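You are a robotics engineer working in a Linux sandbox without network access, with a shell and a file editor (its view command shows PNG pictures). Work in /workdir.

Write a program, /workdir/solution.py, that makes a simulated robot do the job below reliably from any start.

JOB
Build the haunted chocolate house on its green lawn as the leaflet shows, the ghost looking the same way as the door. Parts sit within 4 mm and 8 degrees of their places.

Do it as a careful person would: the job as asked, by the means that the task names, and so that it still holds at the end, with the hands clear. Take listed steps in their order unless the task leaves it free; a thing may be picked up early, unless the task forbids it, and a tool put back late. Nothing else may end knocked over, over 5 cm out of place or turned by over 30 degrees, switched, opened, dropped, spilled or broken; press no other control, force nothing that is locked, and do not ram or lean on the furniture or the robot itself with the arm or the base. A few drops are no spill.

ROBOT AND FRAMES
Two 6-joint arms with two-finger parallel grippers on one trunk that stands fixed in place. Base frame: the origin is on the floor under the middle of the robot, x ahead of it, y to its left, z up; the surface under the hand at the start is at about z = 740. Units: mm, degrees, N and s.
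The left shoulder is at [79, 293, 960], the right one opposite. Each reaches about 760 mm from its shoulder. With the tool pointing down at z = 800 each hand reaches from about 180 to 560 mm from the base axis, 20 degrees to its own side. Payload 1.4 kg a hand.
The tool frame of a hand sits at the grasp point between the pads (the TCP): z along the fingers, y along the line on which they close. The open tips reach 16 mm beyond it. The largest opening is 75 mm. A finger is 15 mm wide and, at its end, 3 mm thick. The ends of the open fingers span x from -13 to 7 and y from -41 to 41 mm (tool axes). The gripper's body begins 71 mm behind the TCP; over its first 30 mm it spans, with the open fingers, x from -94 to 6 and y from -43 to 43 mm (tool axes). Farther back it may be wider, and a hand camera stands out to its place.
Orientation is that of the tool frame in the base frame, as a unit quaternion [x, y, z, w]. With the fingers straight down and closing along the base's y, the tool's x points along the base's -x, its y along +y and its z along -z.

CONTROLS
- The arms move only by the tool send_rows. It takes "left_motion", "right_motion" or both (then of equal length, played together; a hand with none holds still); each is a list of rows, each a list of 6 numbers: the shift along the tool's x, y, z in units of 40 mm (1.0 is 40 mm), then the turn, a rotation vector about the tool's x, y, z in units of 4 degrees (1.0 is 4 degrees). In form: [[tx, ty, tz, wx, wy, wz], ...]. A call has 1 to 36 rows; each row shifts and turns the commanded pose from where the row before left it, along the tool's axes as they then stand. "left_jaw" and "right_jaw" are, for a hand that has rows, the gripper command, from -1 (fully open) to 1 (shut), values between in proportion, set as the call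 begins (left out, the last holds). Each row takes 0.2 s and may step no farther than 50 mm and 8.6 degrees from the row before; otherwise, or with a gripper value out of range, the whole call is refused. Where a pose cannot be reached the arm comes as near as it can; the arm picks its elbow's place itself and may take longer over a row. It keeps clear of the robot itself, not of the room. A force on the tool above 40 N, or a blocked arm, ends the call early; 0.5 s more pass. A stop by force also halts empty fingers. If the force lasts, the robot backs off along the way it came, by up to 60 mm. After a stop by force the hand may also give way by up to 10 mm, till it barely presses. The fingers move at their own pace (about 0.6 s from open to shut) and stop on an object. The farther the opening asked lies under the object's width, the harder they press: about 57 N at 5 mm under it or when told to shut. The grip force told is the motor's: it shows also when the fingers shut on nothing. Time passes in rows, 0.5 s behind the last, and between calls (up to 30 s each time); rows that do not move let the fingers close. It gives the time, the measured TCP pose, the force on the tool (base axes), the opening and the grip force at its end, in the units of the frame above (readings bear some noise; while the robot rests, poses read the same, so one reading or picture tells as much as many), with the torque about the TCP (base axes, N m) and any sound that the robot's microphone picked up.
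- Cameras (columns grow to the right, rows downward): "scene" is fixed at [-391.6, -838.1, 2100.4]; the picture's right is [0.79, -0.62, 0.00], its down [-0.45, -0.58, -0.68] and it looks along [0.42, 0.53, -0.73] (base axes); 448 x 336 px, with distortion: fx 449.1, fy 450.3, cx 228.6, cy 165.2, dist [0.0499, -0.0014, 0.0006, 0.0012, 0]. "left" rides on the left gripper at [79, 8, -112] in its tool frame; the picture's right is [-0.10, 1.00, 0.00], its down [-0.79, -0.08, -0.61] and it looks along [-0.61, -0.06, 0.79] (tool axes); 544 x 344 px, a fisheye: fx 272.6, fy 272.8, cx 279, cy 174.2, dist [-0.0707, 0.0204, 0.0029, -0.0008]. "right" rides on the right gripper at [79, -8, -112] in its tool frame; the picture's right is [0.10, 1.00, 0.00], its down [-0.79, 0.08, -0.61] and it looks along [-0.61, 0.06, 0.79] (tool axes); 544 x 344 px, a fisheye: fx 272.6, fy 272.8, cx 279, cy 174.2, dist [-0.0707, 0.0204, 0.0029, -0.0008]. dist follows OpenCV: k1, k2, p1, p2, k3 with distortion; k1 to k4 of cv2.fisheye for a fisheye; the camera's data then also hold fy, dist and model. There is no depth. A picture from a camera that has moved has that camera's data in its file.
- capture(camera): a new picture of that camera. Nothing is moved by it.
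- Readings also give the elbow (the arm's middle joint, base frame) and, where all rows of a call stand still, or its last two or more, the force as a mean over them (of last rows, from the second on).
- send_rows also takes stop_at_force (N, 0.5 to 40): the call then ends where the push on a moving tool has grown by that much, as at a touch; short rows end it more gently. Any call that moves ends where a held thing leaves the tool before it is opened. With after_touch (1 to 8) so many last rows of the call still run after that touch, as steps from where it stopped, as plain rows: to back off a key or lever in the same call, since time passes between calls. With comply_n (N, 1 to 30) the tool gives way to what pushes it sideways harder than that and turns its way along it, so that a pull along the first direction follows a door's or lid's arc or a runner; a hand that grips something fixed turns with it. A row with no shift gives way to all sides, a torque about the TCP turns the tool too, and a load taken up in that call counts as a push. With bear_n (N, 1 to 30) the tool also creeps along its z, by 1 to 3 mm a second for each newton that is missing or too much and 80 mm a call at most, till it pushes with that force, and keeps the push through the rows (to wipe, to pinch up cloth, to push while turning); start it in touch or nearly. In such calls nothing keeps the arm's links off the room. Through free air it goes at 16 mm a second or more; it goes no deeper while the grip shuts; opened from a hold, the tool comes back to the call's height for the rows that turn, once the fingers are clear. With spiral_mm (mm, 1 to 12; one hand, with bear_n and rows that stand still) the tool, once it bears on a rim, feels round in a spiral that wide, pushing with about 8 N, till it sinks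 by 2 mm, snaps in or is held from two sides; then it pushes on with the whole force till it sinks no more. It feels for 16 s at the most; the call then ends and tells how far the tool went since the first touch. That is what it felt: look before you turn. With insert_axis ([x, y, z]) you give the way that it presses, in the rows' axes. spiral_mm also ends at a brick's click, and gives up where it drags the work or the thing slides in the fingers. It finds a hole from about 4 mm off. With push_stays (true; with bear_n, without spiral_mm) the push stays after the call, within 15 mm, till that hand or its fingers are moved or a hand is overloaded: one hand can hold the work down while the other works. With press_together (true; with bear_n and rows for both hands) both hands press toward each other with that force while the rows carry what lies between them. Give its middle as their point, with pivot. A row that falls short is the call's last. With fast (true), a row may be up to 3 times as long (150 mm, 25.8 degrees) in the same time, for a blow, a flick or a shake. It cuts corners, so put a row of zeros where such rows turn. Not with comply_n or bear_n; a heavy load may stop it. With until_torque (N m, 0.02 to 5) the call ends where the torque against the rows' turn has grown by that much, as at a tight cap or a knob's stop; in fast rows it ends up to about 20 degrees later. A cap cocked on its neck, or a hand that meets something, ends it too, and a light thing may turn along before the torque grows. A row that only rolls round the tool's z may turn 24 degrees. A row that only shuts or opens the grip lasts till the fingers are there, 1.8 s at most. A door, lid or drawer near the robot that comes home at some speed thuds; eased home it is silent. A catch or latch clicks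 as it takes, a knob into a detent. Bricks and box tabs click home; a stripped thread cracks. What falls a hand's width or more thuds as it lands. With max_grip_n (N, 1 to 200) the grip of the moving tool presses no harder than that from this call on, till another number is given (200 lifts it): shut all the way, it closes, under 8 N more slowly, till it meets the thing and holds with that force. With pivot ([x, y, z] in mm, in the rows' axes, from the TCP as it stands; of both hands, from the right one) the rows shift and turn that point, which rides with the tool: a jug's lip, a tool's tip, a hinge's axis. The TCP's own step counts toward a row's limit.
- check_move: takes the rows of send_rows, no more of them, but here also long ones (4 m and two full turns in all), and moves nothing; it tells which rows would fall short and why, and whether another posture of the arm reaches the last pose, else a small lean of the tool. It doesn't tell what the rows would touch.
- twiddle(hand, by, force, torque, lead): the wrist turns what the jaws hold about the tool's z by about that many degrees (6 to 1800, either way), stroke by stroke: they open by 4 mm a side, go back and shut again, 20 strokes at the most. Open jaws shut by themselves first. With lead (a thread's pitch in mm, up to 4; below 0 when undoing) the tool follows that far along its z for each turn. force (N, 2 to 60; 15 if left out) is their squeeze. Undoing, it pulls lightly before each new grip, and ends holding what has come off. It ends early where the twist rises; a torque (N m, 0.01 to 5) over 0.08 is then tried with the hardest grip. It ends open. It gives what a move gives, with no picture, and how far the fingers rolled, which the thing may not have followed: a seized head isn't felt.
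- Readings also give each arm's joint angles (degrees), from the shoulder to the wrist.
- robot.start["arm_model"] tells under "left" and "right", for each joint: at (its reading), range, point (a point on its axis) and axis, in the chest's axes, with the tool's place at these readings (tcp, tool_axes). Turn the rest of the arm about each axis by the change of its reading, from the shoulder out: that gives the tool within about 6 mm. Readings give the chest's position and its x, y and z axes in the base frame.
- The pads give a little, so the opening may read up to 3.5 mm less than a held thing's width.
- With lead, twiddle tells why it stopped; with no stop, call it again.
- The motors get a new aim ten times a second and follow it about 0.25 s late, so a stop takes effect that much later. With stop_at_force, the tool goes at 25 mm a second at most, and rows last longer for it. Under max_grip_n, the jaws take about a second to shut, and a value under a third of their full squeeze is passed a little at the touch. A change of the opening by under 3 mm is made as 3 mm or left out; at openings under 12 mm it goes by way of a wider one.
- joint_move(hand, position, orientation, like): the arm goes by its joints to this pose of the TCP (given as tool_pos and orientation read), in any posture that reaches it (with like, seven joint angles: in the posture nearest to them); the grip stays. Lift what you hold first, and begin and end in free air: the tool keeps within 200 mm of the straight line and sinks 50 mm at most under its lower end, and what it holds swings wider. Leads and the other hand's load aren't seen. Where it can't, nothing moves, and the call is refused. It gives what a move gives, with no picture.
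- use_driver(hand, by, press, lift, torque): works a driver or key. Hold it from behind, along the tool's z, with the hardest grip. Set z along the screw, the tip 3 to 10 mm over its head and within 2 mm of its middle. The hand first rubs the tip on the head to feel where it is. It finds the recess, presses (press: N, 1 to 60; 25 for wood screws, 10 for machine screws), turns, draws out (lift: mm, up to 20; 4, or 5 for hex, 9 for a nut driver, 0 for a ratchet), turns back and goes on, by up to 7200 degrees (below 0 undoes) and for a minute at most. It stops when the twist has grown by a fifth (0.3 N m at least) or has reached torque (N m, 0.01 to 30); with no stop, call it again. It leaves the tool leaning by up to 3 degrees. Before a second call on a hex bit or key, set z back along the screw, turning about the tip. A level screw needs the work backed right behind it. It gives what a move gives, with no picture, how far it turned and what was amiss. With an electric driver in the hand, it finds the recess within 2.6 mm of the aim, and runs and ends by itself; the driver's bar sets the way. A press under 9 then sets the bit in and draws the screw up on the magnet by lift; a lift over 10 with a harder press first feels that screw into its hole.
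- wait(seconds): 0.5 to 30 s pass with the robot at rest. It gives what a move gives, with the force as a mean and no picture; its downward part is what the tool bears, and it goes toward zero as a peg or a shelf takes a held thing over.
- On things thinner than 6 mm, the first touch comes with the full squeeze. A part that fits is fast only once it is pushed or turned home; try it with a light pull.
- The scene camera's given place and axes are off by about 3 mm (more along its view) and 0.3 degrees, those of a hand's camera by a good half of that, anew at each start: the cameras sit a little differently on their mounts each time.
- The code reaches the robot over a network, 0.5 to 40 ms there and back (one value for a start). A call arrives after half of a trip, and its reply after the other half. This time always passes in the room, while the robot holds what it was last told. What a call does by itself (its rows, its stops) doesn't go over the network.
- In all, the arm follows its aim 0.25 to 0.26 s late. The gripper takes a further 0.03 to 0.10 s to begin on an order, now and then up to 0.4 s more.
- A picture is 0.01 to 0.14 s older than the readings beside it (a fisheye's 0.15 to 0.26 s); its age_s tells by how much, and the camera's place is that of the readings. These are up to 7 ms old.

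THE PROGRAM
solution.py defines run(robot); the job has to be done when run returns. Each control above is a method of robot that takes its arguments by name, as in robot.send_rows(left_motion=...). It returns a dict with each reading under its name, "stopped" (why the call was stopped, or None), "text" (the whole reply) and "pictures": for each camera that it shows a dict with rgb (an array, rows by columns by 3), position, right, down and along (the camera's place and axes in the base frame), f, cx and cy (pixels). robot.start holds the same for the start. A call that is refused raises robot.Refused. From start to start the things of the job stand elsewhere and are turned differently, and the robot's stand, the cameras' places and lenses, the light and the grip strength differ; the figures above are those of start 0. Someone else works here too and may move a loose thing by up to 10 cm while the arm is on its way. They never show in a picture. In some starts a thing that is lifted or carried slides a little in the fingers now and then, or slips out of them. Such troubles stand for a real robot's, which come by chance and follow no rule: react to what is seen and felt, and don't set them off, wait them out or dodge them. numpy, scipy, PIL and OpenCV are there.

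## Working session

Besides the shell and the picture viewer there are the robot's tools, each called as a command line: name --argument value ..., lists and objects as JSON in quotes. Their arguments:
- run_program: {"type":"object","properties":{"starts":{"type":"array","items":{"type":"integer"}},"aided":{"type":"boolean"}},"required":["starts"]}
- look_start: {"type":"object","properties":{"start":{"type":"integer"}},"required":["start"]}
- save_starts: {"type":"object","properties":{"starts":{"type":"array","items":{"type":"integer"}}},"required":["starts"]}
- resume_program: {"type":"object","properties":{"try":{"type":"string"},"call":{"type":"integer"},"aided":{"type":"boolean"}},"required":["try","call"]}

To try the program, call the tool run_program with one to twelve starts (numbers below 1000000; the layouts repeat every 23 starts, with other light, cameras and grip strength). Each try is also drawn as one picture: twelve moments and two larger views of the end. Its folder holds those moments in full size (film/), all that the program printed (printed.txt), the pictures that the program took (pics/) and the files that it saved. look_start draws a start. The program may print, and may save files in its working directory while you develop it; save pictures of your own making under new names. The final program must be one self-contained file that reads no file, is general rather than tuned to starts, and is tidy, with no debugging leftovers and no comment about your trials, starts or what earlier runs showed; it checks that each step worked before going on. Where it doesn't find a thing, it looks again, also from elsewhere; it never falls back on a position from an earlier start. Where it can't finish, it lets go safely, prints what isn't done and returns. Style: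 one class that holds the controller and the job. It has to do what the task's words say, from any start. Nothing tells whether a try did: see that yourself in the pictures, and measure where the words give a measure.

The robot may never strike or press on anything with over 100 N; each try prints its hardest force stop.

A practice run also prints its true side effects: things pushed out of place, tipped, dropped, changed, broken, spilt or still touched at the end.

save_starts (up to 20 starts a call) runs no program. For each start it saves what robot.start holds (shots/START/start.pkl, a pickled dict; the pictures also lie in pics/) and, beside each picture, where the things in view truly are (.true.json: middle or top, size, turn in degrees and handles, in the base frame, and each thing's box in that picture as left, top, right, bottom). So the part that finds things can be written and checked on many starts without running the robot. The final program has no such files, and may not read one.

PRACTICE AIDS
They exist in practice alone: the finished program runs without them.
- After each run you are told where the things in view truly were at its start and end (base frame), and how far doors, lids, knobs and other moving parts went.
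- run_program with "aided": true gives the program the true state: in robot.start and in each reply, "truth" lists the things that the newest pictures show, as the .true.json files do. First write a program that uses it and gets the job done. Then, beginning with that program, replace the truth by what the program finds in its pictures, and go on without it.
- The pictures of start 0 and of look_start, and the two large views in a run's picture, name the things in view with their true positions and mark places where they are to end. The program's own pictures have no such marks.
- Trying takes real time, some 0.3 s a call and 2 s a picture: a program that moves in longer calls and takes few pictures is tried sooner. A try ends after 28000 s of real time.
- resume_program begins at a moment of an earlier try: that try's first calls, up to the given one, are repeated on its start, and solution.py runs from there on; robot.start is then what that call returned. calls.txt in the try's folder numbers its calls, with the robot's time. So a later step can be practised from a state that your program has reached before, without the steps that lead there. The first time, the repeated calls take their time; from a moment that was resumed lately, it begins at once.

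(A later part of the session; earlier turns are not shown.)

```bash
cd /workdir; cat lk.py; cat cv.py | head -30
```

```text
# offline replay of one look: python3 lk.py RUN N [x0 y0 x1 y1 scale]
import pickle,sys,json,glob
src=''.join(open(f'src/{f}.py').read() for f in ('p1','p2','p3','p4','dev'))
open('/tmp/sol_lk.py','w').write(src); exec(compile(src,'/tmp/sol_lk.py','exec'))
from PIL import Image
def pics(run): return sorted(glob.glob(f'runs/{run}/pics/*.png'),key=lambda f:int(os.path.basename(f).split('_')[0]))
def picture(run,n):
    log=pickle.load(open(f'runs/{run}/calls.pkl','rb'))
    caps=[c for c in log if c[1]=='capture']
    k=[c[0] for c in caps].index(n); cam=caps[k][2]['camera']
    files=pics(run)
    files=files[len(files)-len(caps):]
    d=json.load(open(files[k][:-4]+'.json')); d['rgb']=np.array(Image.open(files[k]).convert('RGB'))
    last=[c for c in log if c[0]<n and c[1]!='capture']
    return cam,d,(last[-1][3] if last else None),caps[k][3]
class R:
    Refused=ValueError
    def __init__(s,run,n):
        s.cam,s.pic,s.last,s.cap=picture(run,n)
        s.start=pickle.load(open('shots/19/start.pkl','rb'))
    def capture(s,camera): return dict(s.cap,pictures={camera:s.pic})
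def load(run,n):
    r=R(run,n);b=Dev(Proxy(r));b.resume(f'runs/{run}/ck{n:03d}_look.pkl');b.robot.n=n-1;b.reply=r.last or b.reply;b.checkpoint=lambda t:None
    return b,b.arms[r.cam]
if __name__=='__main__':
    run,n=sys.argv[1],int(sys.argv[2]);b,arm=load(run,n)
    os.chdir('/tmp');view=b.look(arm)
    a=[int(v) for v in sys.argv[3:]] or [0,0,544,344,2]
    k=a[4];im=draw(view,k)[a[1]*k:a[3]*k,a[0]*k:a[2]*k]
    if len(sys.argv)>3:
        view.fits=[];im=np.hstack([im,draw(view,k)[a[1]*k:a[3]*k,a[0]*k:a[2]*k]])
    cv2.imwrite('/tmp/lk.png',im)
# close-up montage around a kind's true centre: cv.py KIND HALF RUN:n,n ...
from lk import *
kind,half=sys.argv[1],int(sys.argv[2]);ims=[];k=max(1,round(120/half))
for spec in sys.argv[3:]:
  run,ns=spec.split(':')
  for n in map(int,ns.split(',')):
    cam,pic,last,cap=picture(run,n);b,arm=load(run,n)
    T=[t for t in cap['truth'] if kind in t['name']];T=sorted(T,key=lambda t:-t['tilt'])
    c=to_pixels(pic,apply(np.linalg.inv(b.place(arm.camera)),np.array(T[0]['centre'],float)))[0].astype(int) if T else np.array([272,172])
    im=cv2.imread('runs/%s/ov%03d.jpg'%(run,n)) if os.environ.get('OV') else cv2.resize((255*(pic['rgb'][:,:,::-1]/255.)**.75).astype(np.uint8),None,fx=2,fy=2,interpolation=cv2.INTER_CUBIC)
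    im=np.pad(im,((600,600),(600,600),(0,0)))[600+2*(c[1]-half):600+2*(c[1]+half),600+2*(c[0]-half):600+2*(c[0]+half)]
    im=cv2.resize(im,(300,300),interpolation=cv2.INTER_CUBIC);cv2.putText(im,run[-2:]+' %d'%n,(3,16),0,.6,(255,255,255),2);ims.append(im)
c=min(len(ims),5);ims+=[ims[0]*0]*(-len(ims)%c)
cv2.imwrite('/tmp/m.png',np.vstack([np.hstack(ims[k:k+c]) for k in range(0,len(ims),c)]))
```

```bash
cd /workdir; export OMP_NUM_THREADS=1 OPENBLAS_NUM_THREADS=1; cat > gf1.py <<'E'
# collect ghost views with true yaw
from lk import *
import re
Dev.say=lambda *a:None
out=[]
for run in sorted(os.path.basename(r) for p in sys.argv[2:] for r in glob.glob('runs/'+p+'*')):
    txt=open(f'runs/{run}/log.txt').read().split('\n');cnt=0
    for i,l in enumerate(txt):
        m=re.match(r'\[(\d+) .*look.* ghos:(\d+)/(\d+)',l)
        if not m or int(m[2])<60 or int(m[3])<30: continue
        n=int(m[1])
        try: b,arm=load(run,n)
        except Exception as e: continue
        g=[t for t in b.things if t.kind=='ghost'][0]
        T=[t for t in b.robot.r.cap.get('truth',[]) if 'ghost' in t['name']]
        if not T or T[0]['tilt']>12 or g.pose is None: continue
        eye=between(b.place(g),b.place(arm.camera))[:3,3];cam=b.place(arm.camera)[:3,3]-b.place(g)[:3,3]
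        az=(np.degrees(np.arctan2(cam[1],cam[0]))+90-T[0]['yaw']+180)%360-180
        if abs(az)>75: continue
        for t in b.things:
            for k,v in dict(dropped=None,origin=None,misses=0).items(): vars(t).setdefault(k,v)
        for a in b.arms.values():
            if a.grasp: vars(a.grasp).setdefault('pinch',False)
        b.resting=True
        view=Builder.look(b,arm)
        P=b.place(g);yaw=np.degrees(np.arctan2(P[1,0],P[0,0]))
        pose=between(b.place(arm.camera),P)@turn(Z,T[0]['yaw']-yaw)
        spots=apply(pose,FACE);vis=(b.cast(view,unit(spots))[2]==g.number)
        c=to_pixels(view.lens,apply(pose,np.array([0,0,35.])))[0]
        lens={k:v for k,v in view.lens.items() if k!='rgb'}
        out.append(dict(run=run,n=n,pose=pose,lens=lens,rgb=view.rgb.astype(np.uint8),held=b.in_hand(g),lawn=g.parent is b.lawn,support=g.support,shown=g.shown,vis=vis,az=az))
    print(run,len(out),flush=True)
pickle.dump(out,open(sys.argv[1],'wb'))
E
(python gf1.py /tmp/g1.pkl 024 > /tmp/g1.txt 2>&1 &) ; python gf1.py /tmp/g2.pkl 021 026 2>&1 | tail -2; sleep 20; tail -2 /tmp/g1.txt
```

```text
026_start8 215
026_start9 215
024_start33 123
024_start34 126
```

```bash
cd /workdir; export OMP_NUM_THREADS=1 OPENBLAS_NUM_THREADS=1; cat > gf2.py <<'E'
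from lk import *
G=pickle.load(open('/tmp/g1.pkl','rb'))+pickle.load(open('/tmp/g2.pkl','rb'));pickle.dump(G,open('ghosts.pkl','wb'))
def rad(z): return np.interp(z,[20,43,47,51,54],[15,13.6,13.1,11.5,9.3])
A,Zs=np.meshgrid(np.arange(-70,71,1.),np.arange(54,22,-.25))
pts=np.stack([rad(Zs)*np.sin(np.radians(A)),-rad(Zs)*np.cos(np.radians(A)),Zs],-1)
rows=[]
for g in G:
    eye=np.linalg.inv(g['pose'])[:3,3]-[0,0,40];g['d']=length(eye);g['el']=np.degrees(np.arcsin(eye[2]/g['d']))
    g['tex']=sample(g['rgb'].astype(np.float32),to_pixels(g['lens'],apply(g['pose'],pts)))
S=sorted([g for g in G if g['vis'].all() and g['d']<230 and not g['held']],key=lambda g:g['az'])
print(len(G),len(S))
ims=[]
for g in S[::max(1,len(S)//32)][:32]:
    im=(g['tex'][:,:,::-1]/g['tex'].max()*255).astype(np.uint8).copy();im=cv2.resize(im,None,fx=1.2,fy=1.2)
    cv2.putText(im,'%.0f e%.0f d%.0f'%(g['az'],g['el'],g['d']),(2,12),0,.45,(0,0,255),1);cv2.line(im,(84,130),(84,150),(0,0,255));ims.append(im)
ims+=[ims[0]*0]*(-len(ims)%8)
cv2.imwrite('/tmp/m.png',np.vstack([np.hstack(ims[k:k+8]) for k in range(0,len(ims),8)]))
E
python gf2.py
```

```text
341 62
```

View /tmp/m.png

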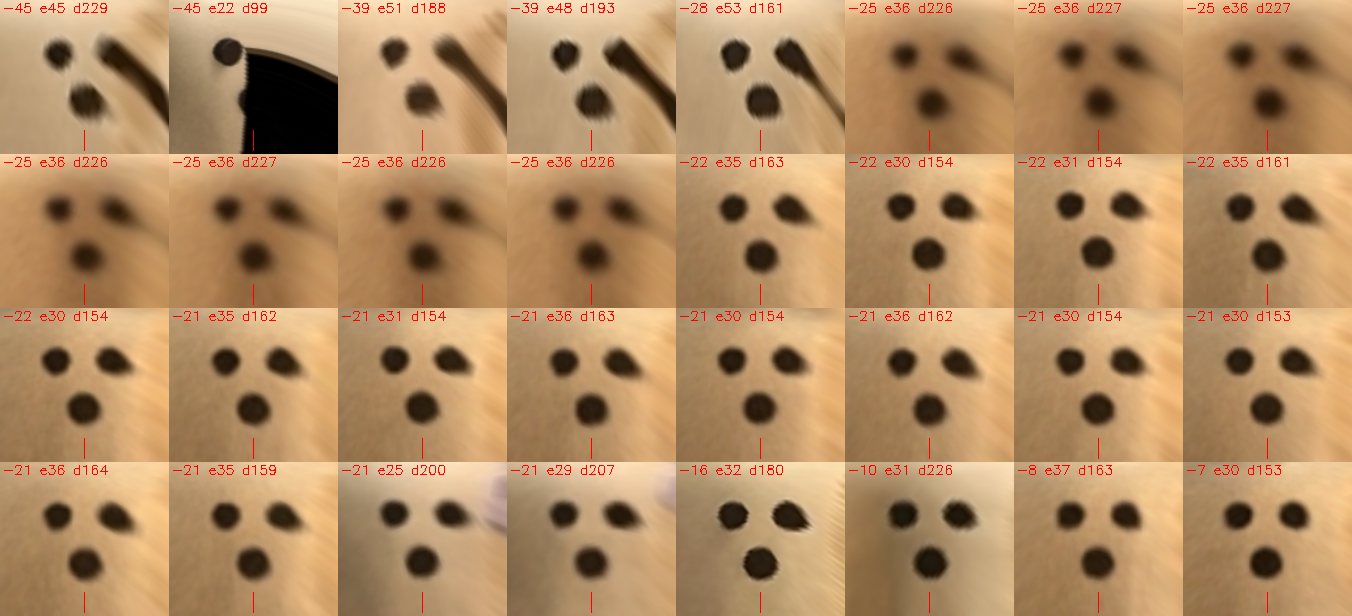

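```bash
cd /workdir; export OMP_NUM_THREADS=1 OPENBLAS_NUM_THREADS=1; cat > gf3.py <<'E'
from lk import *
G=pickle.load(open('ghosts.pkl','rb'))
FA=np.arange(-180,180,1.)
for g in G:
    eye=np.linalg.inv(g['pose'])[:3,3]-[0,0,40];g['d']=length(eye);g['el']=np.degrees(np.arcsin(eye[2]/g['d']));g['b']=shades(g['rgb'].astype(np.float32))[...,0]
G=[g for g in G if g['vis'].all()]
def score(g,face,sm,clip=.8,lo=.6,blur=350):
    pose=g['pose'];spots=apply(turn(Z,FA),face);outward=unit(spots*[1,1,0])@pose[:3,:3].T;seen=apply(pose,spots)
    facing=-(unit(seen)*outward).sum(-1);w=np.clip(4*facing-lo,0,1)
    br=cv2.GaussianBlur(g['b'],(0,0),max(.5,blur/length(pose[:3,3])))
    a,c,b=(sample(br,to_pixels(g['lens'],apply(pose,spots+[0,0,z]))) for z in (5.5,0,-5.5))
    s=(w*(np.clip(np.minimum(a,b)-c,0,clip)-.04)).sum(1)
    return ndimage.gaussian_filter1d(s,sm,mode='wrap') if sm else s
def report(name,f):
    S=[f(g) for g in G];e=np.array([FA[s.argmax()] for s in S]);pk=np.array([s.max() for s in S]);az=np.array([g['az'] for g in G]);d=np.array([g['d'] for g in G]);el=np.array([g['el'] for g in G])
    ok=np.abs(e)<20;t=''
    for m in ((d<230)&(abs(az)<25),(d<230)&(abs(az)>=25),(d>=230)&(abs(az)<25),(d>=230)&(abs(az)>=25)):
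        k=m&ok;t+=' | n%d bad%d rms %.1f bias %.1f pk %.2f'%(m.sum(),(m&~ok).sum(),np.sqrt((e[k]**2).mean()),(e[k]*np.sign(az[k])).mean(),pk[k].mean())
    print(name,t);return e,pk
if __name__=='__main__':
  report('old',lambda g:score(g,FACE,0))
  for sm in (5,8): report('sm%d'%sm,lambda g:score(g,FACE,sm))
  for dr in (.5,1):
    F=FACE+dr*unit(FACE*[1,1,0]);report('dr%.1f'%dr,lambda g:score(g,F,6))
  for dz in (-1,1): report('dz%.1f'%dz,lambda g:score(g,FACE+[0,0,dz],6))
  report('clip',lambda g:score(g,FACE,6,2))
  report('lo',lambda g:score(g,FACE,6,.8,0))
  report('mouth',lambda g:score(g,FACE[2:],6,2))
E
python gf3.py
```

```text
old  | n48 bad1 rms 6.8 bias 2.2 pk 2.27 | n16 bad1 rms 3.5 bias 2.2 pk 1.89 | n37 bad0 rms 6.5 bias -3.3 pk 2.17 | n87 bad0 rms 5.0 bias 3.9 pk 1.80
sm5  | n48 bad1 rms 0.9 bias 0.4 pk 2.19 | n16 bad1 rms 2.0 bias 0.9 pk 1.67 | n37 bad0 rms 1.9 bias 0.4 pk 2.07 | n87 bad0 rms 2.2 bias 1.6 pk 1.62
sm8  | n48 bad1 rms 0.9 bias 0.4 pk 1.92 | n16 bad1 rms 1.4 bias 0.7 pk 1.39 | n37 bad0 rms 1.9 bias 0.4 pk 1.80 | n87 bad0 rms 2.0 bias 1.4 pk 1.37
dr0.5  | n48 bad1 rms 1.1 bias 0.7 pk 2.04 | n16 bad1 rms 1.7 bias 0.7 pk 1.40 | n37 bad0 rms 1.8 bias 0.5 pk 1.91 | n87 bad0 rms 2.5 bias 1.9 pk 1.43
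dr1.0  | n48 bad1 rms 1.4 bias 0.9 pk 1.88 | n16 bad1 rms 1.9 bias 0.5 pk 1.07 | n37 bad1 rms 2.0 bias 0.5 pk 1.75 | n87 bad1 rms 2.9 bias 1.9 pk 1.25
dz-1.0  | n48 bad1 rms 0.8 bias -0.2 pk 1.95 | n16 bad1 rms 1.8 bias -1.0 pk 1.28 | n37 bad0 rms 1.9 bias -0.5 pk 1.78 | n87 bad0 rms 1.8 bias -0.3 pk 1.26
dz1.0  | n48 bad1 rms 1.4 bias 1.1 pk 2.06 | n16 bad1 rms 2.5 bias 2.1 pk 1.48 | n37 bad0 rms 2.1 bias 0.9 pk 1.93 | n87 bad0 rms 3.3 bias 3.0 pk 1.52
clip  | n48 bad1 rms 1.0 bias 0.5 pk 2.91 | n16 bad1 rms 1.4 bias 0.7 pk 1.71 | n37 bad0 rms 1.9 bias 0.4 pk 2.74 | n87 bad0 rms 1.9 bias 1.4 pk 1.80
lo  | n48 bad1 rms 0.9 bias 0.4 pk 2.12 | n16 bad1 rms 1.7 bias 0.3 pk 1.74 | n37 bad0 rms 1.9 bias 0.4 pk 1.99 | n87 bad0 rms 1.5 bias 1.0 pk 1.65
mouth  | n48 bad1 rms 1.1 bias 0.7 pk 1.01 | n16 bad1 rms 2.6 bias 0.4 pk 0.63 | n37 bad0 rms 1.9 bias 0.4 pk 0.97 | n87 bad0 rms 1.7 bias 0.8 pk 0.73
```

```bash
cd /workdir; export OMP_NUM_THREADS=1 OPENBLAS_NUM_THREADS=1; cat > a.py <<'E'
from ed import F
p=F('p2')
p.sub("FACE = np.array([(-5.5, -13, 43), (5.5, -13, 43), (0, -14.7, 33)])\nFACINGS = np.arange(-180, 180, 2.0)","FACE = np.array([(-5.5, -13, 42.4), (5.5, -13, 42.4), (0, -14.7, 32.4)])\nFACINGS = np.arange(-180, 180, 1.0)")
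p.sub("weight = np.clip(4 * facing - 0.6, 0, 1)","weight = np.clip(4 * facing - 0.3, 0, 1)")
p.sub("""        ghost.face += (weight * (np.clip(np.minimum(above, below) - centre, 0, 0.8) - 0.04)).sum(1)
""","""        darkness = (weight * (np.clip(np.minimum(above, below) - centre, 0, 0.8) - 0.04)).sum(1)
        ghost.face += ndimage.gaussian_filter1d(darkness, 6, mode='wrap')
        ghost.face *= 4 / max(ghost.face.max(), 4)
""")
p.sub('''"""Adds up, for every way that the ghost may look, how dark the places of its eyes and mouth are."""''','''"""Adds up, for every way that the ghost may look, how dark the places of its eyes and mouth are. Old views fade."""''')
p.sub("""                               support=0.0, shown=0, missed=False, dropped=None, origin=None, attempts=0, face=np.zeros(len(FACINGS)),
                               grasps=list_grasps(kind), base=None, spot=None)""","""                               support=0.0, shown=0, missed=False, dropped=None, origin=None, attempts=0, misses=0,
                               face=np.zeros(len(FACINGS)), grasps=list_grasps(kind), base=None, spot=None)""")
p.sub("""            return poses, self.colour_match(thing, clues, poses) * (1 - height.clip(0) / 400)
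""","""            steady = (poses[:, 2, 2] > -0.9) | (thing.kind not in POINTED)
            return poses, self.colour_match(thing, clues, poses) * (1 - height.clip(0) / 400) * steady
""")
p.sub('''"""The poses, none of them sunk into the table, and their scores."""''','''"""The poses, none of them sunk into the table, and their scores. Nothing stands on its tip."""''')
p.sub("ROUND = ('tower', 'spire', 'ghost', 'pumpkin')\n","POINTED = ('spire', 'ghost', 'pumpkin')\nROUND = ('tower', *POINTED)\n")
p=F('p3')
p.sub("""            axes = np.kron(np.eye(2), thing.pose[:3, :3].T)
            return axes @ spread(6, 6, 0, 0, 0, 0 if thing.kind in ROUND and self.upright(thing) else 4) @ axes.T
""","""            axes = np.kron(np.eye(2), thing.pose[:3, :3].T)
            sizes = (0, 0, 0, 4 * (thing.kind not in ROUND)) if self.upright(thing) else (1.5, 3, 3, 4)
            return axes @ spread(6, 6, *sizes) @ axes.T
""")
E
python a.py; grep -n -B12 -A3 'STOP' runs/026_start9/log.txt | grep -B12 -A3 -E 'STOP.*(force|N)' | cut -c1-210 | tail -24; grep -n -B14 -A3 'STOP' runs/024_start25/log.txt | cut -c1-200 | head -30
```

```text
119-[101 177.2]   look l lawn:84/241 tomb:40/30 tomb:69/32 side:83/70 side:91/55 door:75/24 pump:90/20 4.3s
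120-[102 179.4]   play l 6 gap 54.0 lag [ 0.3 -0.1  3.6] [-0.   0.2 -0.2] F [0.8, 1.0, 10.0] 
121-[104 180.4]   look l lawn:92/246 tomb:36/36 tomb:65/37 side:97/70 side:96/45 door:100/2 pump:81/16 3.8s
122:[105 182.2] STOP left [-0.9, -0.4, -0.1] [-12.8, 25.8, 0.0, 114.3, 40.4, 85.8, -2.9] stopped in row 5 (left hand): the force on the tool passed its limit at 44 N (the readings are from after the stop); the 
123-Trouble: the arm was stopped
124-[105 182.2] TAKE tombstone left lean 0 [ 0.  0. 36.] w 30 gap 54.0    cost 6.3
125-[106 185.9]   play l 7 gap 54.0 lag [0.3 1.1 0.1] [-0.2 -0.1  0.2] F [-1.0, 0.7, 0.2] 
--
204-[191 316.1]   play l 10 gap 53.6 lag [1.6 0.2 1.7] [-0.1  0.1  0.1] F [-0.6, 0.0, -0.1] 
205-[192 320.4]   play r 19 gap 64.0 lag [-2.   2.4  0.5] [-0.2 -0.2 -0.6] F [2.0, -0.6, -0.3] 
206-[194 321.4]   look r lawn:89/71 roof:100/33 towe:84/58 spir:89/46 pump:67/49 3.1s
207-[195 323.3]   play r 5 gap 64.0 lag [-0.2  2.3  2. ] [ 0.   0.1 -0.2] F [-1.0, -1.2, 0.8] 
208-[197 324.4]   look r lawn:88/67 roof:100/27 towe:100/51 spir:98/52 pump:76/58 2.6s
209-[198 326.6]   play r 7 gap 64.0 lag [-0.9  1.5  0.8] [-0.2  0.1  0.1] F [-0.3, -0.2, 1.2] 
210-[200 327.6]   look r lawn:84/68 roof:95/37 towe:95/39 spir:90/67 pump:70/71 2.9s
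211-[201 329.9]   play r 1 gap 37.6 lag [0.3 1.6 0.2] [-0.3  0.1  0.1] F [1.4, -0.3, 2.0] 
212-[202 332.5]   play r 10 gap 37.6 lag [-1.2  1.8 -1. ] [-0.1  0.1 -0. ] F [-0.9, -0.7, -1.0] 
213-[203 335.6]   play r 10 gap 37.6 lag [-1.5  1.6 -0.2] [0.  0.4 0.3] F [-2.4, -1.7, -0.3] 
214-[204 336.8]   play r 3 gap 53.8 lag [-0.8 -0.2 -1.1] [-0.2  0.1  0.1] F [0.3, -0.1, 0.2] 
215-[204 336.8] DROPPED pumpkin [431.7 -21.4 814.6]
216:[205 337.6] STOP right [2.4, 2.4, -0.2] [35.5, 57.9, 0.0, 48.0, 72.4, 89.5, 15.3] None
217-Trouble: the pumpkin slipped out
218-[206 339.6]   play r 7 gap 75.0 lag [ 0.3  0.5 -1.7] [ 0.1  0.1 -0.1] F [0.3, 0.3, 0.8] 
219-[208 340.6]   look r lawn:83/272 tomb:33/6 tomb:93/14 side:69/54 side:81/26 door:73/44 moon:96/27 roof:98/84 towe:83/64 spir:85/26 !pump:70/71 3.9s
275-[233 303.9]   play l 1 gap 19.6 lag [0.2 0.7 0.1] [-0.1 -0.1 -0.1] F [1.0, 0.6, -0.2] 
276-[234 304.8]   play l 1 gap 42.3 lag [ 1.5 -0.1  1.4] [-0.  -0.2 -0.1] F [-1.7, 0.0, 0.2] 
277-[235 306.7]   play l 7 gap 42.3 lag [ 1.9 -0.4  1.3] [ 0.1 -0.7 -0.1] F [0.5, -0.1, -0.3] 
278-[237 307.7]   look r lawn:86/138 tomb:100/8 tomb:100/5 door:71/58 roof:95/101 towe:57/14 pump:75/24 2.6s
279-[237 307.7]   inspected roof:95/100
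280-[237 307.7] PLACED roof [ 0.2  0.9 -0.2  0.  -0.1  0.5] True
281-[237 307.7]    truth purple roof [-25.4  22.6 112. ] 1.0 [806.0, 898.0]
282-[237 307.7] TAKE tower left lean 16 [  0.   0. 100.] w 40 gap 64.0 cost 7.0
283-[238 313.3]   play r 22 gap 74.9 lag [ 0.4 -0.7 -2.9] [-0.4  0.2 -0.2] F [-0.1, -0.4, 1.1] 
284-[239 318.4]   play l 23 gap 63.3 lag [11.  -6.2  7.6] [-2.9  1.4 -0.9] F [-2.0, 2.3, -0.1] 
285-[241 319.4]   look l lawn:80/304 side:0/10 door:60/53 moon:0/1 roof:82/76 towe:88/49 pump:86/22 3.3s
286-[242 321.3]   play l 5 gap 63.3 lag [ 9.6 -5.1 -8.7] [-2.   1.2 -0.4] F [-21.9, 20.7, -9.2] 
287-[244 322.3]   look l lawn:81/299 side:6/18 door:64/59 moon:0/2 roof:88/56 towe:83/63 pump:82/22 2.9s
288-Trouble: a pose is out of reach
289:[245 323.5] STOP left [-8.2, 7.3, -2.5] [40.8, 69.3, 0.0, 28.4, 71.7, 103.5, -109.0] stopped in row 2 (left hand): the force on the tool passed its limit at 40 N (the readings are from after the s
290-Trouble: the arm was stopped
291-[245 323.5] TAKE tower left lean -24 [  0.   0. 100.] w 40 gap 64.0 cost 8.7
292-[246 325.9]   play l 7 gap 63.3 lag [ 1.3 -0.8 10.6] [-1.1  0.2 -0.1] F [2.5, -3.2, 0.7] 
```

```bash
cd /workdir; export OMP_NUM_THREADS=1 OPENBLAS_NUM_THREADS=1; cat > a.py <<'E'
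from ed import F
p=F('p2')
p.sub("WITHDRAWAL = ","""# The ways along which a fallen part may be pushed, and the tool's poses about its fingertips meanwhile.
PUSHES = turn(Z, np.arange(0, 360, 15))[:, None, :3, 0] * np.arange(0, 81, 8)[:, None]
PUSHERS = (turn(Z, np.arange(0, 360, 30))[:, None] @ turn(Y, [-45, -22, 0, 22, 45]) @ DOWN @ shift(z=-16)).reshape(-1, 4, 4)
WITHDRAWAL = """)
p=F('p3')
p.sub("""    @staticmethod
    def grasp_poses(thing):""",'''    def pusher(self, part, push, height):
        """The best plan to give a part this push with the shut fingertips at this height; None if there is none."""
        pose, others = self.place(part), self.obstacles(part)
        own, tools = self.bulk(part, pose), np.tile(PUSHERS, (20, 1, 1, 1))
        tools[..., :3, 3] += apply(pose, part.shape.middle) * [1, 1, 0] - unit(push) * np.arange(12, 92, 4)[:, None, None]
        tools[..., 2, 3] += height - apply(tools[0], HAND[:, :3])[..., 2].min(-1)
        starts = tools[(hand_room(tools, 0, own, floor=False) > 3).argmax(0), np.arange(len(PUSHERS))]
        paths = np.array([shift(*share * push) for share in np.linspace(0, 1, 6)])[:, None] @ starts
        rooms, options = hand_room(paths, 0, others).min(0), []
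        for arm in self.arms.values():
            margins = joint_room(self.joints_for(arm, paths)).min(0)
            options += [(8 / margins[k] + 3 / rooms[k] + 2 * starts[k, 2, 2], arm.hand, k)
                        for k in np.flatnonzero((margins > 2) & (rooms > 2))]
        for _, hand, k in sorted(options)[:10]:
            arm = self.arms[hand]
            way = self.way_out(arm, paths[0, k], 0, others + own)
            if way and self.clearance(arm, self.joints_for(arm, paths[:, k]), 0, others).min() > 2:
                if self.way_out(arm, paths[-1, k], 0, others + self.bulk(part, shift(*push) @ pose)):
                    return Record(arm=arm, thing=part, start=between(pose, starts[k]), push=push, way=way[1])
        return None

    def freeing(self, part):
        """The best plan to push a fallen part to where it lies more freely and within reach; None if there is none."""
        points = apply(self.place(part), SKINS[part.kind])
        rooms = distances(self.obstacles(part) + [(DROP, shift(self.edge))], points + PUSHES[:, :, None]).min(-1)
        gains = rooms.clip(max=30) - length((points.mean(0) + PUSHES - (400, 0, 0)) * (1, 0.5, 0)).clip(150) / 5
        gains += np.random.default_rng(part.attempts).uniform(0, 4, (len(PUSHES), 1)) - length(PUSHES) / 30
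        passable = np.minimum.accumulate(rooms, 1) > min(rooms[0, 0], 2) - 2.5
        gains[~passable | (length(PUSHES) < 20)] = -np.inf
        heights = [TABLE + z for z in (3, 9, 19, 21) if points[:, 2].min() + 2 < TABLE + z < points[:, 2].max() - 3]
        plans = (self.pusher(part, PUSHES[k, gains[k].argmax()], height)
                 for k in np.argsort(-gains.max(1)) if gains[k].max() > -np.inf for height in heights)
        return next(filter(None, plans), None)

    @staticmethod
    def grasp_poses(thing):''')
p=F('p4')
p.cut("    def find(self, thing):","    def study(",'''    @staticmethod
    def astray(thing):
        """Whether a thing has fallen, or the fingers keep missing it."""
        return thing.dropped is not None or thing.misses >= 2

    def find(self, thing):
        """Looks for a thing that is not where it was: first near its last place, then all over the table."""
        last = thing.dropped if thing.dropped is not None else self.place(thing)[:2, 3] if self.known(thing) else None
        spots = [] if last is None else [(*last, heading) for heading in (0, 80, -80)]
        standing = thing.kind in TRAYS or thing.kind in LOOSE and not self.astray(thing)
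        views, studied, former = [], [], (thing.parent, thing.pose)
        for x, y, heading in spots + [(x, y, heading + swing) for swing in (25, -25) for x, y, heading in SURVEY]:
            view = self.look_at((x, y, TABLE), 400 if thing is self.lawn else 330, heading)
            views = views[-2:] + [view] if view else views
            if view and (self.stays(view, thing) or standing and self.seek(thing, views)
                         or len(views) == 3 and thing.kind not in TRAYS and self.study(thing, views, studied)):
                thing.dropped, thing.missed, thing.misses = None, False, 0
                return True
        self.reset(thing, *former, spread(1, 1, 0.5, 0.5, 0.5, 1))
        thing.missed, thing.misses = False, 0
        return False

    def stays(self, view, thing):
        """Whether a view shows a part in the slot or hole where it was last known to be."""
        if thing.parent is None or thing.misses >= 2:
            return False
        self.track(view, thing)
        return thing.support >= 0.65 and thing.shown >= 12

''')
p.sub("""                seat = part.pose
                if not self.find(part):
                    self.reset(part, part.base, seat, self.slack(part))
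""","""                self.find(part)
""")
p.sub("""        self.travel(arm, self.joints_for(arm, aim(1)), plan.gap, alone=not giver)
""","""        thing.misses += 1
        self.travel(arm, self.joints_for(arm, aim(1)), plan.gap, alone=not giver)
""")
p.sub("""        thing.origin = None if giver else (thing.parent, thing.pose)
""","""        thing.origin, thing.misses = None if giver else (thing.parent, thing.pose), 0
""")
p.sub("""    def pass_over(self, giver):""",'''    def shove(self, plan):
        """Pushes a fallen part along with the shut fingertips."""
        arm, part = plan.arm, plan.thing

        def aim(share):
            return shift(*(share * plan.way)) @ self.place(part) @ plan.start

        self.travel(arm, self.joints_for(arm, aim(1)), 0.0)
        self.look(arm)
        self.lead(arm, lambda: aim(0.3), (2, 2, 1.2))
        part.dropped = apply(self.place(part), part.shape.middle)[0, :2]
        if length(self.slide(arm, aim(0), 0.3, pressing=True)[:3]) > 6:
            raise RuntimeError(f'the fingers met the {part.kind}')
        pushed = shift(*plan.push) @ self.place(part)
        self.reset(part, None, pushed, spread(6, 6, 6, 6, 6, 6))
        part.dropped += plan.push[:2]
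        self.slide(arm, aim(0), 0.2, pressing=True)
        self.slide(arm, shift(*(-6 * unit(plan.push))) @ self.place(arm.tool), 0.3, pressing=True)
        self.leave(arm)

    def pass_over(self, giver):''')
p.cut("""        arm = self.holder()
        for thing in (self.lawn,) if arm""","        for cover in self.parts:","""        arm = self.holder()
        for thing in (self.lawn,) if arm else (self.lawn, part if self.astray(part) else self.root(part)):
            if (thing.pose is None or thing.missed or self.astray(thing)) and not self.find(thing):
                part.attempts += 5
                raise RuntimeError(f'the {thing.kind} is not to be seen')
        if arm:
            return self.pass_on(arm)
        for thing in self.things:
            if thing.parent is None and thing.missed:
                self.find(thing)
""")
p.sub("""    def advance(self, part):""",'''    def pass_on(self, arm):
        """Goes on with a part that a hand still holds. One that the other hand keeps missing is laid back."""
        part = arm.held
        if part.misses >= 2 and part.origin:
            self.put(arm, None, [self.place(part.origin[0]) @ part.origin[1]])
        elif not (arm.grasp.pinch and self.pass_over(arm)):
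            unsure = part.kind == 'ghost' and part.face.max() < 0.5
            self.put(arm, part.base, [] if unsure else self.seats(part))

    def recover(self, part, plan):
        """Picks up a fallen part, by the given plan if there is no pinch, or else pushes it into the open."""
        plan = self.rescue(part) or plan
        if plan:
            self.take(plan)
            part.face = np.zeros(len(FACINGS))
            return
        plan = self.freeing(part)
        if not plan:
            part.misses += 1
            raise RuntimeError(f'no hand can pick up the {part.kind}')
        self.shove(plan)

    def advance(self, part):''')
p.cut("""            plan = self.rescue(part) or plan
            if not plan:""","        elif not (part.parent is self.block and","            self.recover(part, plan)\n")
d=F('dev')
d.sub("        for t in s.things: t.shape = MODELS[t.kind]\n","""        for t in s.things:
            t.shape = MODELS[t.kind]
            for k, v in dict(dropped=None, origin=None, misses=0).items(): vars(t).setdefault(k, v)
            if len(t.face) != len(FACINGS): t.face = t.face.repeat(2)
""")
d.sub("    def lies_shown(s,","""    def shove(s, plan):
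        s.say('SHOVE', plan.thing.kind, plan.arm.hand, plan.push, as_step(s.place(plan.thing) @ plan.start))
        return super().shove(plan)

    def find(s, thing):
        s.say('FIND', thing.kind, thing.missed, thing.misses, thing.dropped)
        return super().find(thing)

    def lies_shown(s,""")
r=F('/workdir/rs.py')
r.sub("    t=time.time();plan=Builder.rescue(b,part)\n","    t=time.time();f=b.freeing(part);print('   shove',f and (f.arm.hand,f.push,(pose@f.start)[:3,3],(pose@f.start)[:3,2],f.way),'%.1fs'%(time.time()-t))\n    t=time.time();plan=Builder.rescue(b,part)\n")
E
python a.py; python rs.py 026_start9:223 026_start9:63 026_start1:75 026_start6:87 026_start2:133 026_start8:221 2>&1 | cut -c1-260; cat res.sh
```

```text
   shove ('right', array([ -0., -80.,   0.]), array([604.4, -77.4, 775.3]), array([ 0.4,  0.6, -0.7]), array([ 0. , 12.7, 63.7])) 4.9s
026_start9:223 pumpkin [ 610.1 -107.6  760. ] [-1.  -0.1  0.1] [ 0.1 -1.   0.2] low 740.2 69 ['left', 0, 'room -9.0', 0, 'right', 8, 'room 0.0', 0] [(-8, 'space'), (70, 'block'), (70, 'door gable')] None 0.1s
   shove ('left', array([32.,  0.,  0.]), array([356.8, 253.1, 766.5]), array([-0. , -0.4, -0.9]), array([-12.7,   0. ,  63.7])) 0.1s
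026_start9:63 side wall [400.8 247.1 755.2] [0.  0.3 1. ] [ 0.1 -1.   0.3] low 741.3 48 ['left', 21, 'room 0.0', 0, 'right', 0, 'room -9.0', 0] [(0, 'lawn'), (3, 'block'), (25, 'tombstone')] None 0.1s
   shove ('left', array([ 69.5, -18.6,   0. ]), array([479.8, 202.2, 760.5]), array([ 0.4,  0. , -0.9]), array([-12.4,   0. ,  63.8])) 0.1s
026_start1:75 side wall [536.  188.8 747.2] [-0.  -0.1 -1. ] [ 0.1 -1.   0.1] low 740.0 46 ['left', 13, 'room 0.6', 0, 'right', 0, 'room -9.0', 0] [(0, 'lawn'), (3, 'block'), (25, 'door gable')] None 0.1s
   shove ('left', array([-69.3, -40. ,   0. ]), array([645.4, 272.9, 759.3]), array([ 0.7, -0. , -0.7]), array([ 0.,  0., 65.])) 0.1s
026_start6:87 moon gable [594.4 236.9 751.2] [0.1 0.1 1. ] [ 0.7 -0.7 -0. ] low 740.2 16 ['left', 1, 'room 0.0', 0, 'right', 0, 'room -9.0', 0] [(-4, 'lawn'), (50, 'space'), (53, 'block')] None 0.0s
   shove ('left', array([-20.8,  12. ,   0. ]), array([555.2, 461.5, 791.5]), array([ 0. ,  0.7, -0.7]), array([12.7,  0. , 63.7])) 2.2s
026_start2:133 moon gable [503.2 502.8 802.7] [0.8 0.4 0.5] [-0.5 -0.2  0.8] low 750.3 50 ['left', 48, 'room 0.0', 0, 'right', 0, 'room -9.0', 0] [(-7, 'block'), (-4, 'door gable'), (34, 'side wall')] None 0.2s
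   shove None 7.2s
026_start8:221 spire [737.2 -62.  760.7] [-0.3 -0.7  0.7] [-0.9  0.3 -0.1] low 739.3 20 ['left', 0, 'room -9.0', 0, 'right', 0, 'room -9.0', 0] [(51, 'space'), (70, 'block'), (70, 'door gable')] None 0.0s
#!/bin/bash
# ./res.sh RUN CKNAME [python statement run after resuming]
cd /workdir; ls runs/$1/$2* | head -3
f=$(ls /workdir/runs/$1/$2* | head -1)
printf 'def main(b):\n    b.resume("%s")\n    %s\n    b.build()\n' "$f" "${3:-pass}" > /tmp/xres.py
./build.sh dev /tmp/xres.py && python3 -c "import ast;ast.parse(open('solution.py').read())"
```

```bash
cd /workdir; export OMP_NUM_THREADS=1 OPENBLAS_NUM_THREADS=1; cat > a.py <<'E'
from ed import F
p=F('p3')
p.sub("return Record(arm=arm, thing=part, start=between(pose, starts[k]), push=push, way=way[1])","return Record(arm=arm, thing=part, start=starts[k], push=push, way=way[1])")
p=F('p4')
p.cut("        arm, part = plan.arm, plan.thing\n\n        def aim(share):\n            return shift(*(share * plan.way)) @ self.place(part)","    def pass_over(",'''        arm, part = plan.arm, plan.thing
        pushed = shift(*plan.push) @ self.place(part)
        self.mind_block()
        self.travel(arm, self.joints_for(arm, shift(*plan.way) @ plan.start), 0.0)
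        self.look(arm)
        self.lead(arm, lambda: shift(*0.3 * plan.way) @ plan.start, (2, 2, 1.2))
        part.dropped = apply(pushed, part.shape.middle)[0, :2]
        if length(self.slide(arm, plan.start, 0.3, pressing=True)[:3]) > 6:
            raise RuntimeError(f'the fingers met the {part.kind}')
        self.reset(part, None, pushed, spread(6, 6, 6, 6, 6, 6))
        self.slide(arm, shift(*plan.push) @ plan.start, 0.2, pressing=True)
        self.slide(arm, shift(*-6 * unit(plan.push)) @ self.place(arm.tool), 0.3, pressing=True)
        self.leave(arm)

''')
p.sub('''    def draw_block_near(self):
        """Drags the block to where the gables are within reach. Returns whether it did."""
        if self.block_home is None:
            self.block_home = self.block.pose
''','''    def mind_block(self):
        """Notes where the block stands before the hands first move it."""
        if self.block_home is None:
            self.block_home = self.block.pose

    def draw_block_near(self):
        """Drags the block to where the gables are within reach. Returns whether it did."""
        self.mind_block()
''')
F('dev').sub("as_step(s.place(plan.thing) @ plan.start))","as_step(plan.start))")
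F('/workdir/rs.py').sub("(pose@f.start)[:3,3],(pose@f.start)[:3,2]","f.start[:3,3],f.start[:3,2]")
E
python a.py; cat > mvd.py <<'E'
# things that moved > 40 mm between consecutive sightings without being taken
import pickle,sys,glob,re,numpy as np
for run in sorted(r for p in sys.argv[1:] for r in glob.glob('runs/'+p+'*')):
    log=pickle.load(open(run+'/calls.pkl','rb'));txt=open(run+'/log.txt').read()
    for n,k in re.findall(r'\[(\d+) [^\n]*\nTrouble: the (.*?) is not where it was',txt)[:4]:
        n=int(n);T=[(c[0],t['centre']) for c in log if c[1]=='capture' for t in c[3].get('truth',[]) if k in t['name']]
        a=[c for m,c in T if m<n-12][-1:];b=[c for m,c in T if m>n][:1]
        print(run[5:],n,k,a,b)
E
python mvd.py 019 021 022 024
```

```text
024_start23 598 pumpkin [[599.0, -119.0, 763.0]] [[547.0, -54.0, 763.0]]
024_start24 32 lawn [[509.0, 31.0, 748.0]] [[597.0, 5.0, 748.0]]
024_start25 656 ghost [[323.0, -12.0, 769.0]] [[323.0, -12.0, 769.0]]
024_start25 672 ghost [[323.0, -12.0, 769.0]] [[323.0, -12.0, 769.0]]
024_start25 695 ghost [[323.0, -12.0, 769.0]] [[323.0, -12.0, 769.0]]
024_start25 708 ghost [[323.0, -12.0, 769.0]] [[323.0, -12.0, 769.0]]
024_start27 32 lawn [[413.0, 122.0, 748.0]] [[478.0, 64.0, 748.0]]
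024_start27 643 ghost [[211.0, 226.0, 769.0]] [[211.0, 226.0, 769.0]]
024_start29 507 ghost [[412.0, -41.0, 769.0]] [[412.0, -41.0, 769.0]]
024_start29 520 ghost [[412.0, -41.0, 769.0]] [[412.0, -41.0, 769.0]]
024_start29 533 ghost [[412.0, -41.0, 769.0]] [[412.0, -41.0, 769.0]]
024_start29 546 ghost [[412.0, -41.0, 769.0]] [[412.0, -41.0, 769.0]]
024_start30 32 lawn [[524.0, 207.0, 748.0]] [[610.0, 165.0, 748.0]]
024_start31 503 pumpkin [[506.0, -198.0, 763.0]] [[506.0, -198.0, 763.0]]
024_start31 516 pumpkin [[506.0, -198.0, 763.0]] [[506.0, -198.0, 763.0]]
024_start31 529 pumpkin [[506.0, -198.0, 763.0]] [[506.0, -198.0, 763.0]]
024_start31 542 pumpkin [[506.0, -198.0, 763.0]] [[506.0, -198.0, 763.0]]
```

```bash
cd /workdir; export OMP_NUM_THREADS=1 OPENBLAS_NUM_THREADS=1; cat > a.py <<'E'
from ed import F
p=F('p4')
p.sub("            self.block_home = self.block.pose\n","            self.block_home = self.place(self.block)\n")
p.sub('''Returns whether it did."""
        self.mind_block()
''','''Returns whether it did."""
''')
p.sub("""                self.take(plan)
                tools = path[:count]""","""                self.take(plan)
                if tray is self.block:
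                    self.mind_block()
                tools = path[:count]""")
E
python a.py
./build.sh dev && python -c "import ast;ast.parse(open('solution.py').read())"; python pt.py 3 2>&1 | tail -5
```

```text
3 sim 486 s, 169 calls, 139 pics, cpu 16 side:l-8/24 c6.0 side:l-16/24 c6.4 moon:l+16/24 c6.9 door:l+0/24 c6.7 roof:r-56/24 c8.9 towe:r-16/24 c6.2 spir:l-48/24 c9.7 tomb:l-56/24 c9.9 tomb:l+8/24 c8.2 pump:r+16/24 c7.4 ghos:r+16/24 c7.5 takes 11 | | si280/0.9 si350/0.9 mo350/0.8 do440/0.6 ro440/0.7 to440/0.7 sp350/0.9 to440/0.9 to440/0.6 pu440/0.8 gh440/0.7
```

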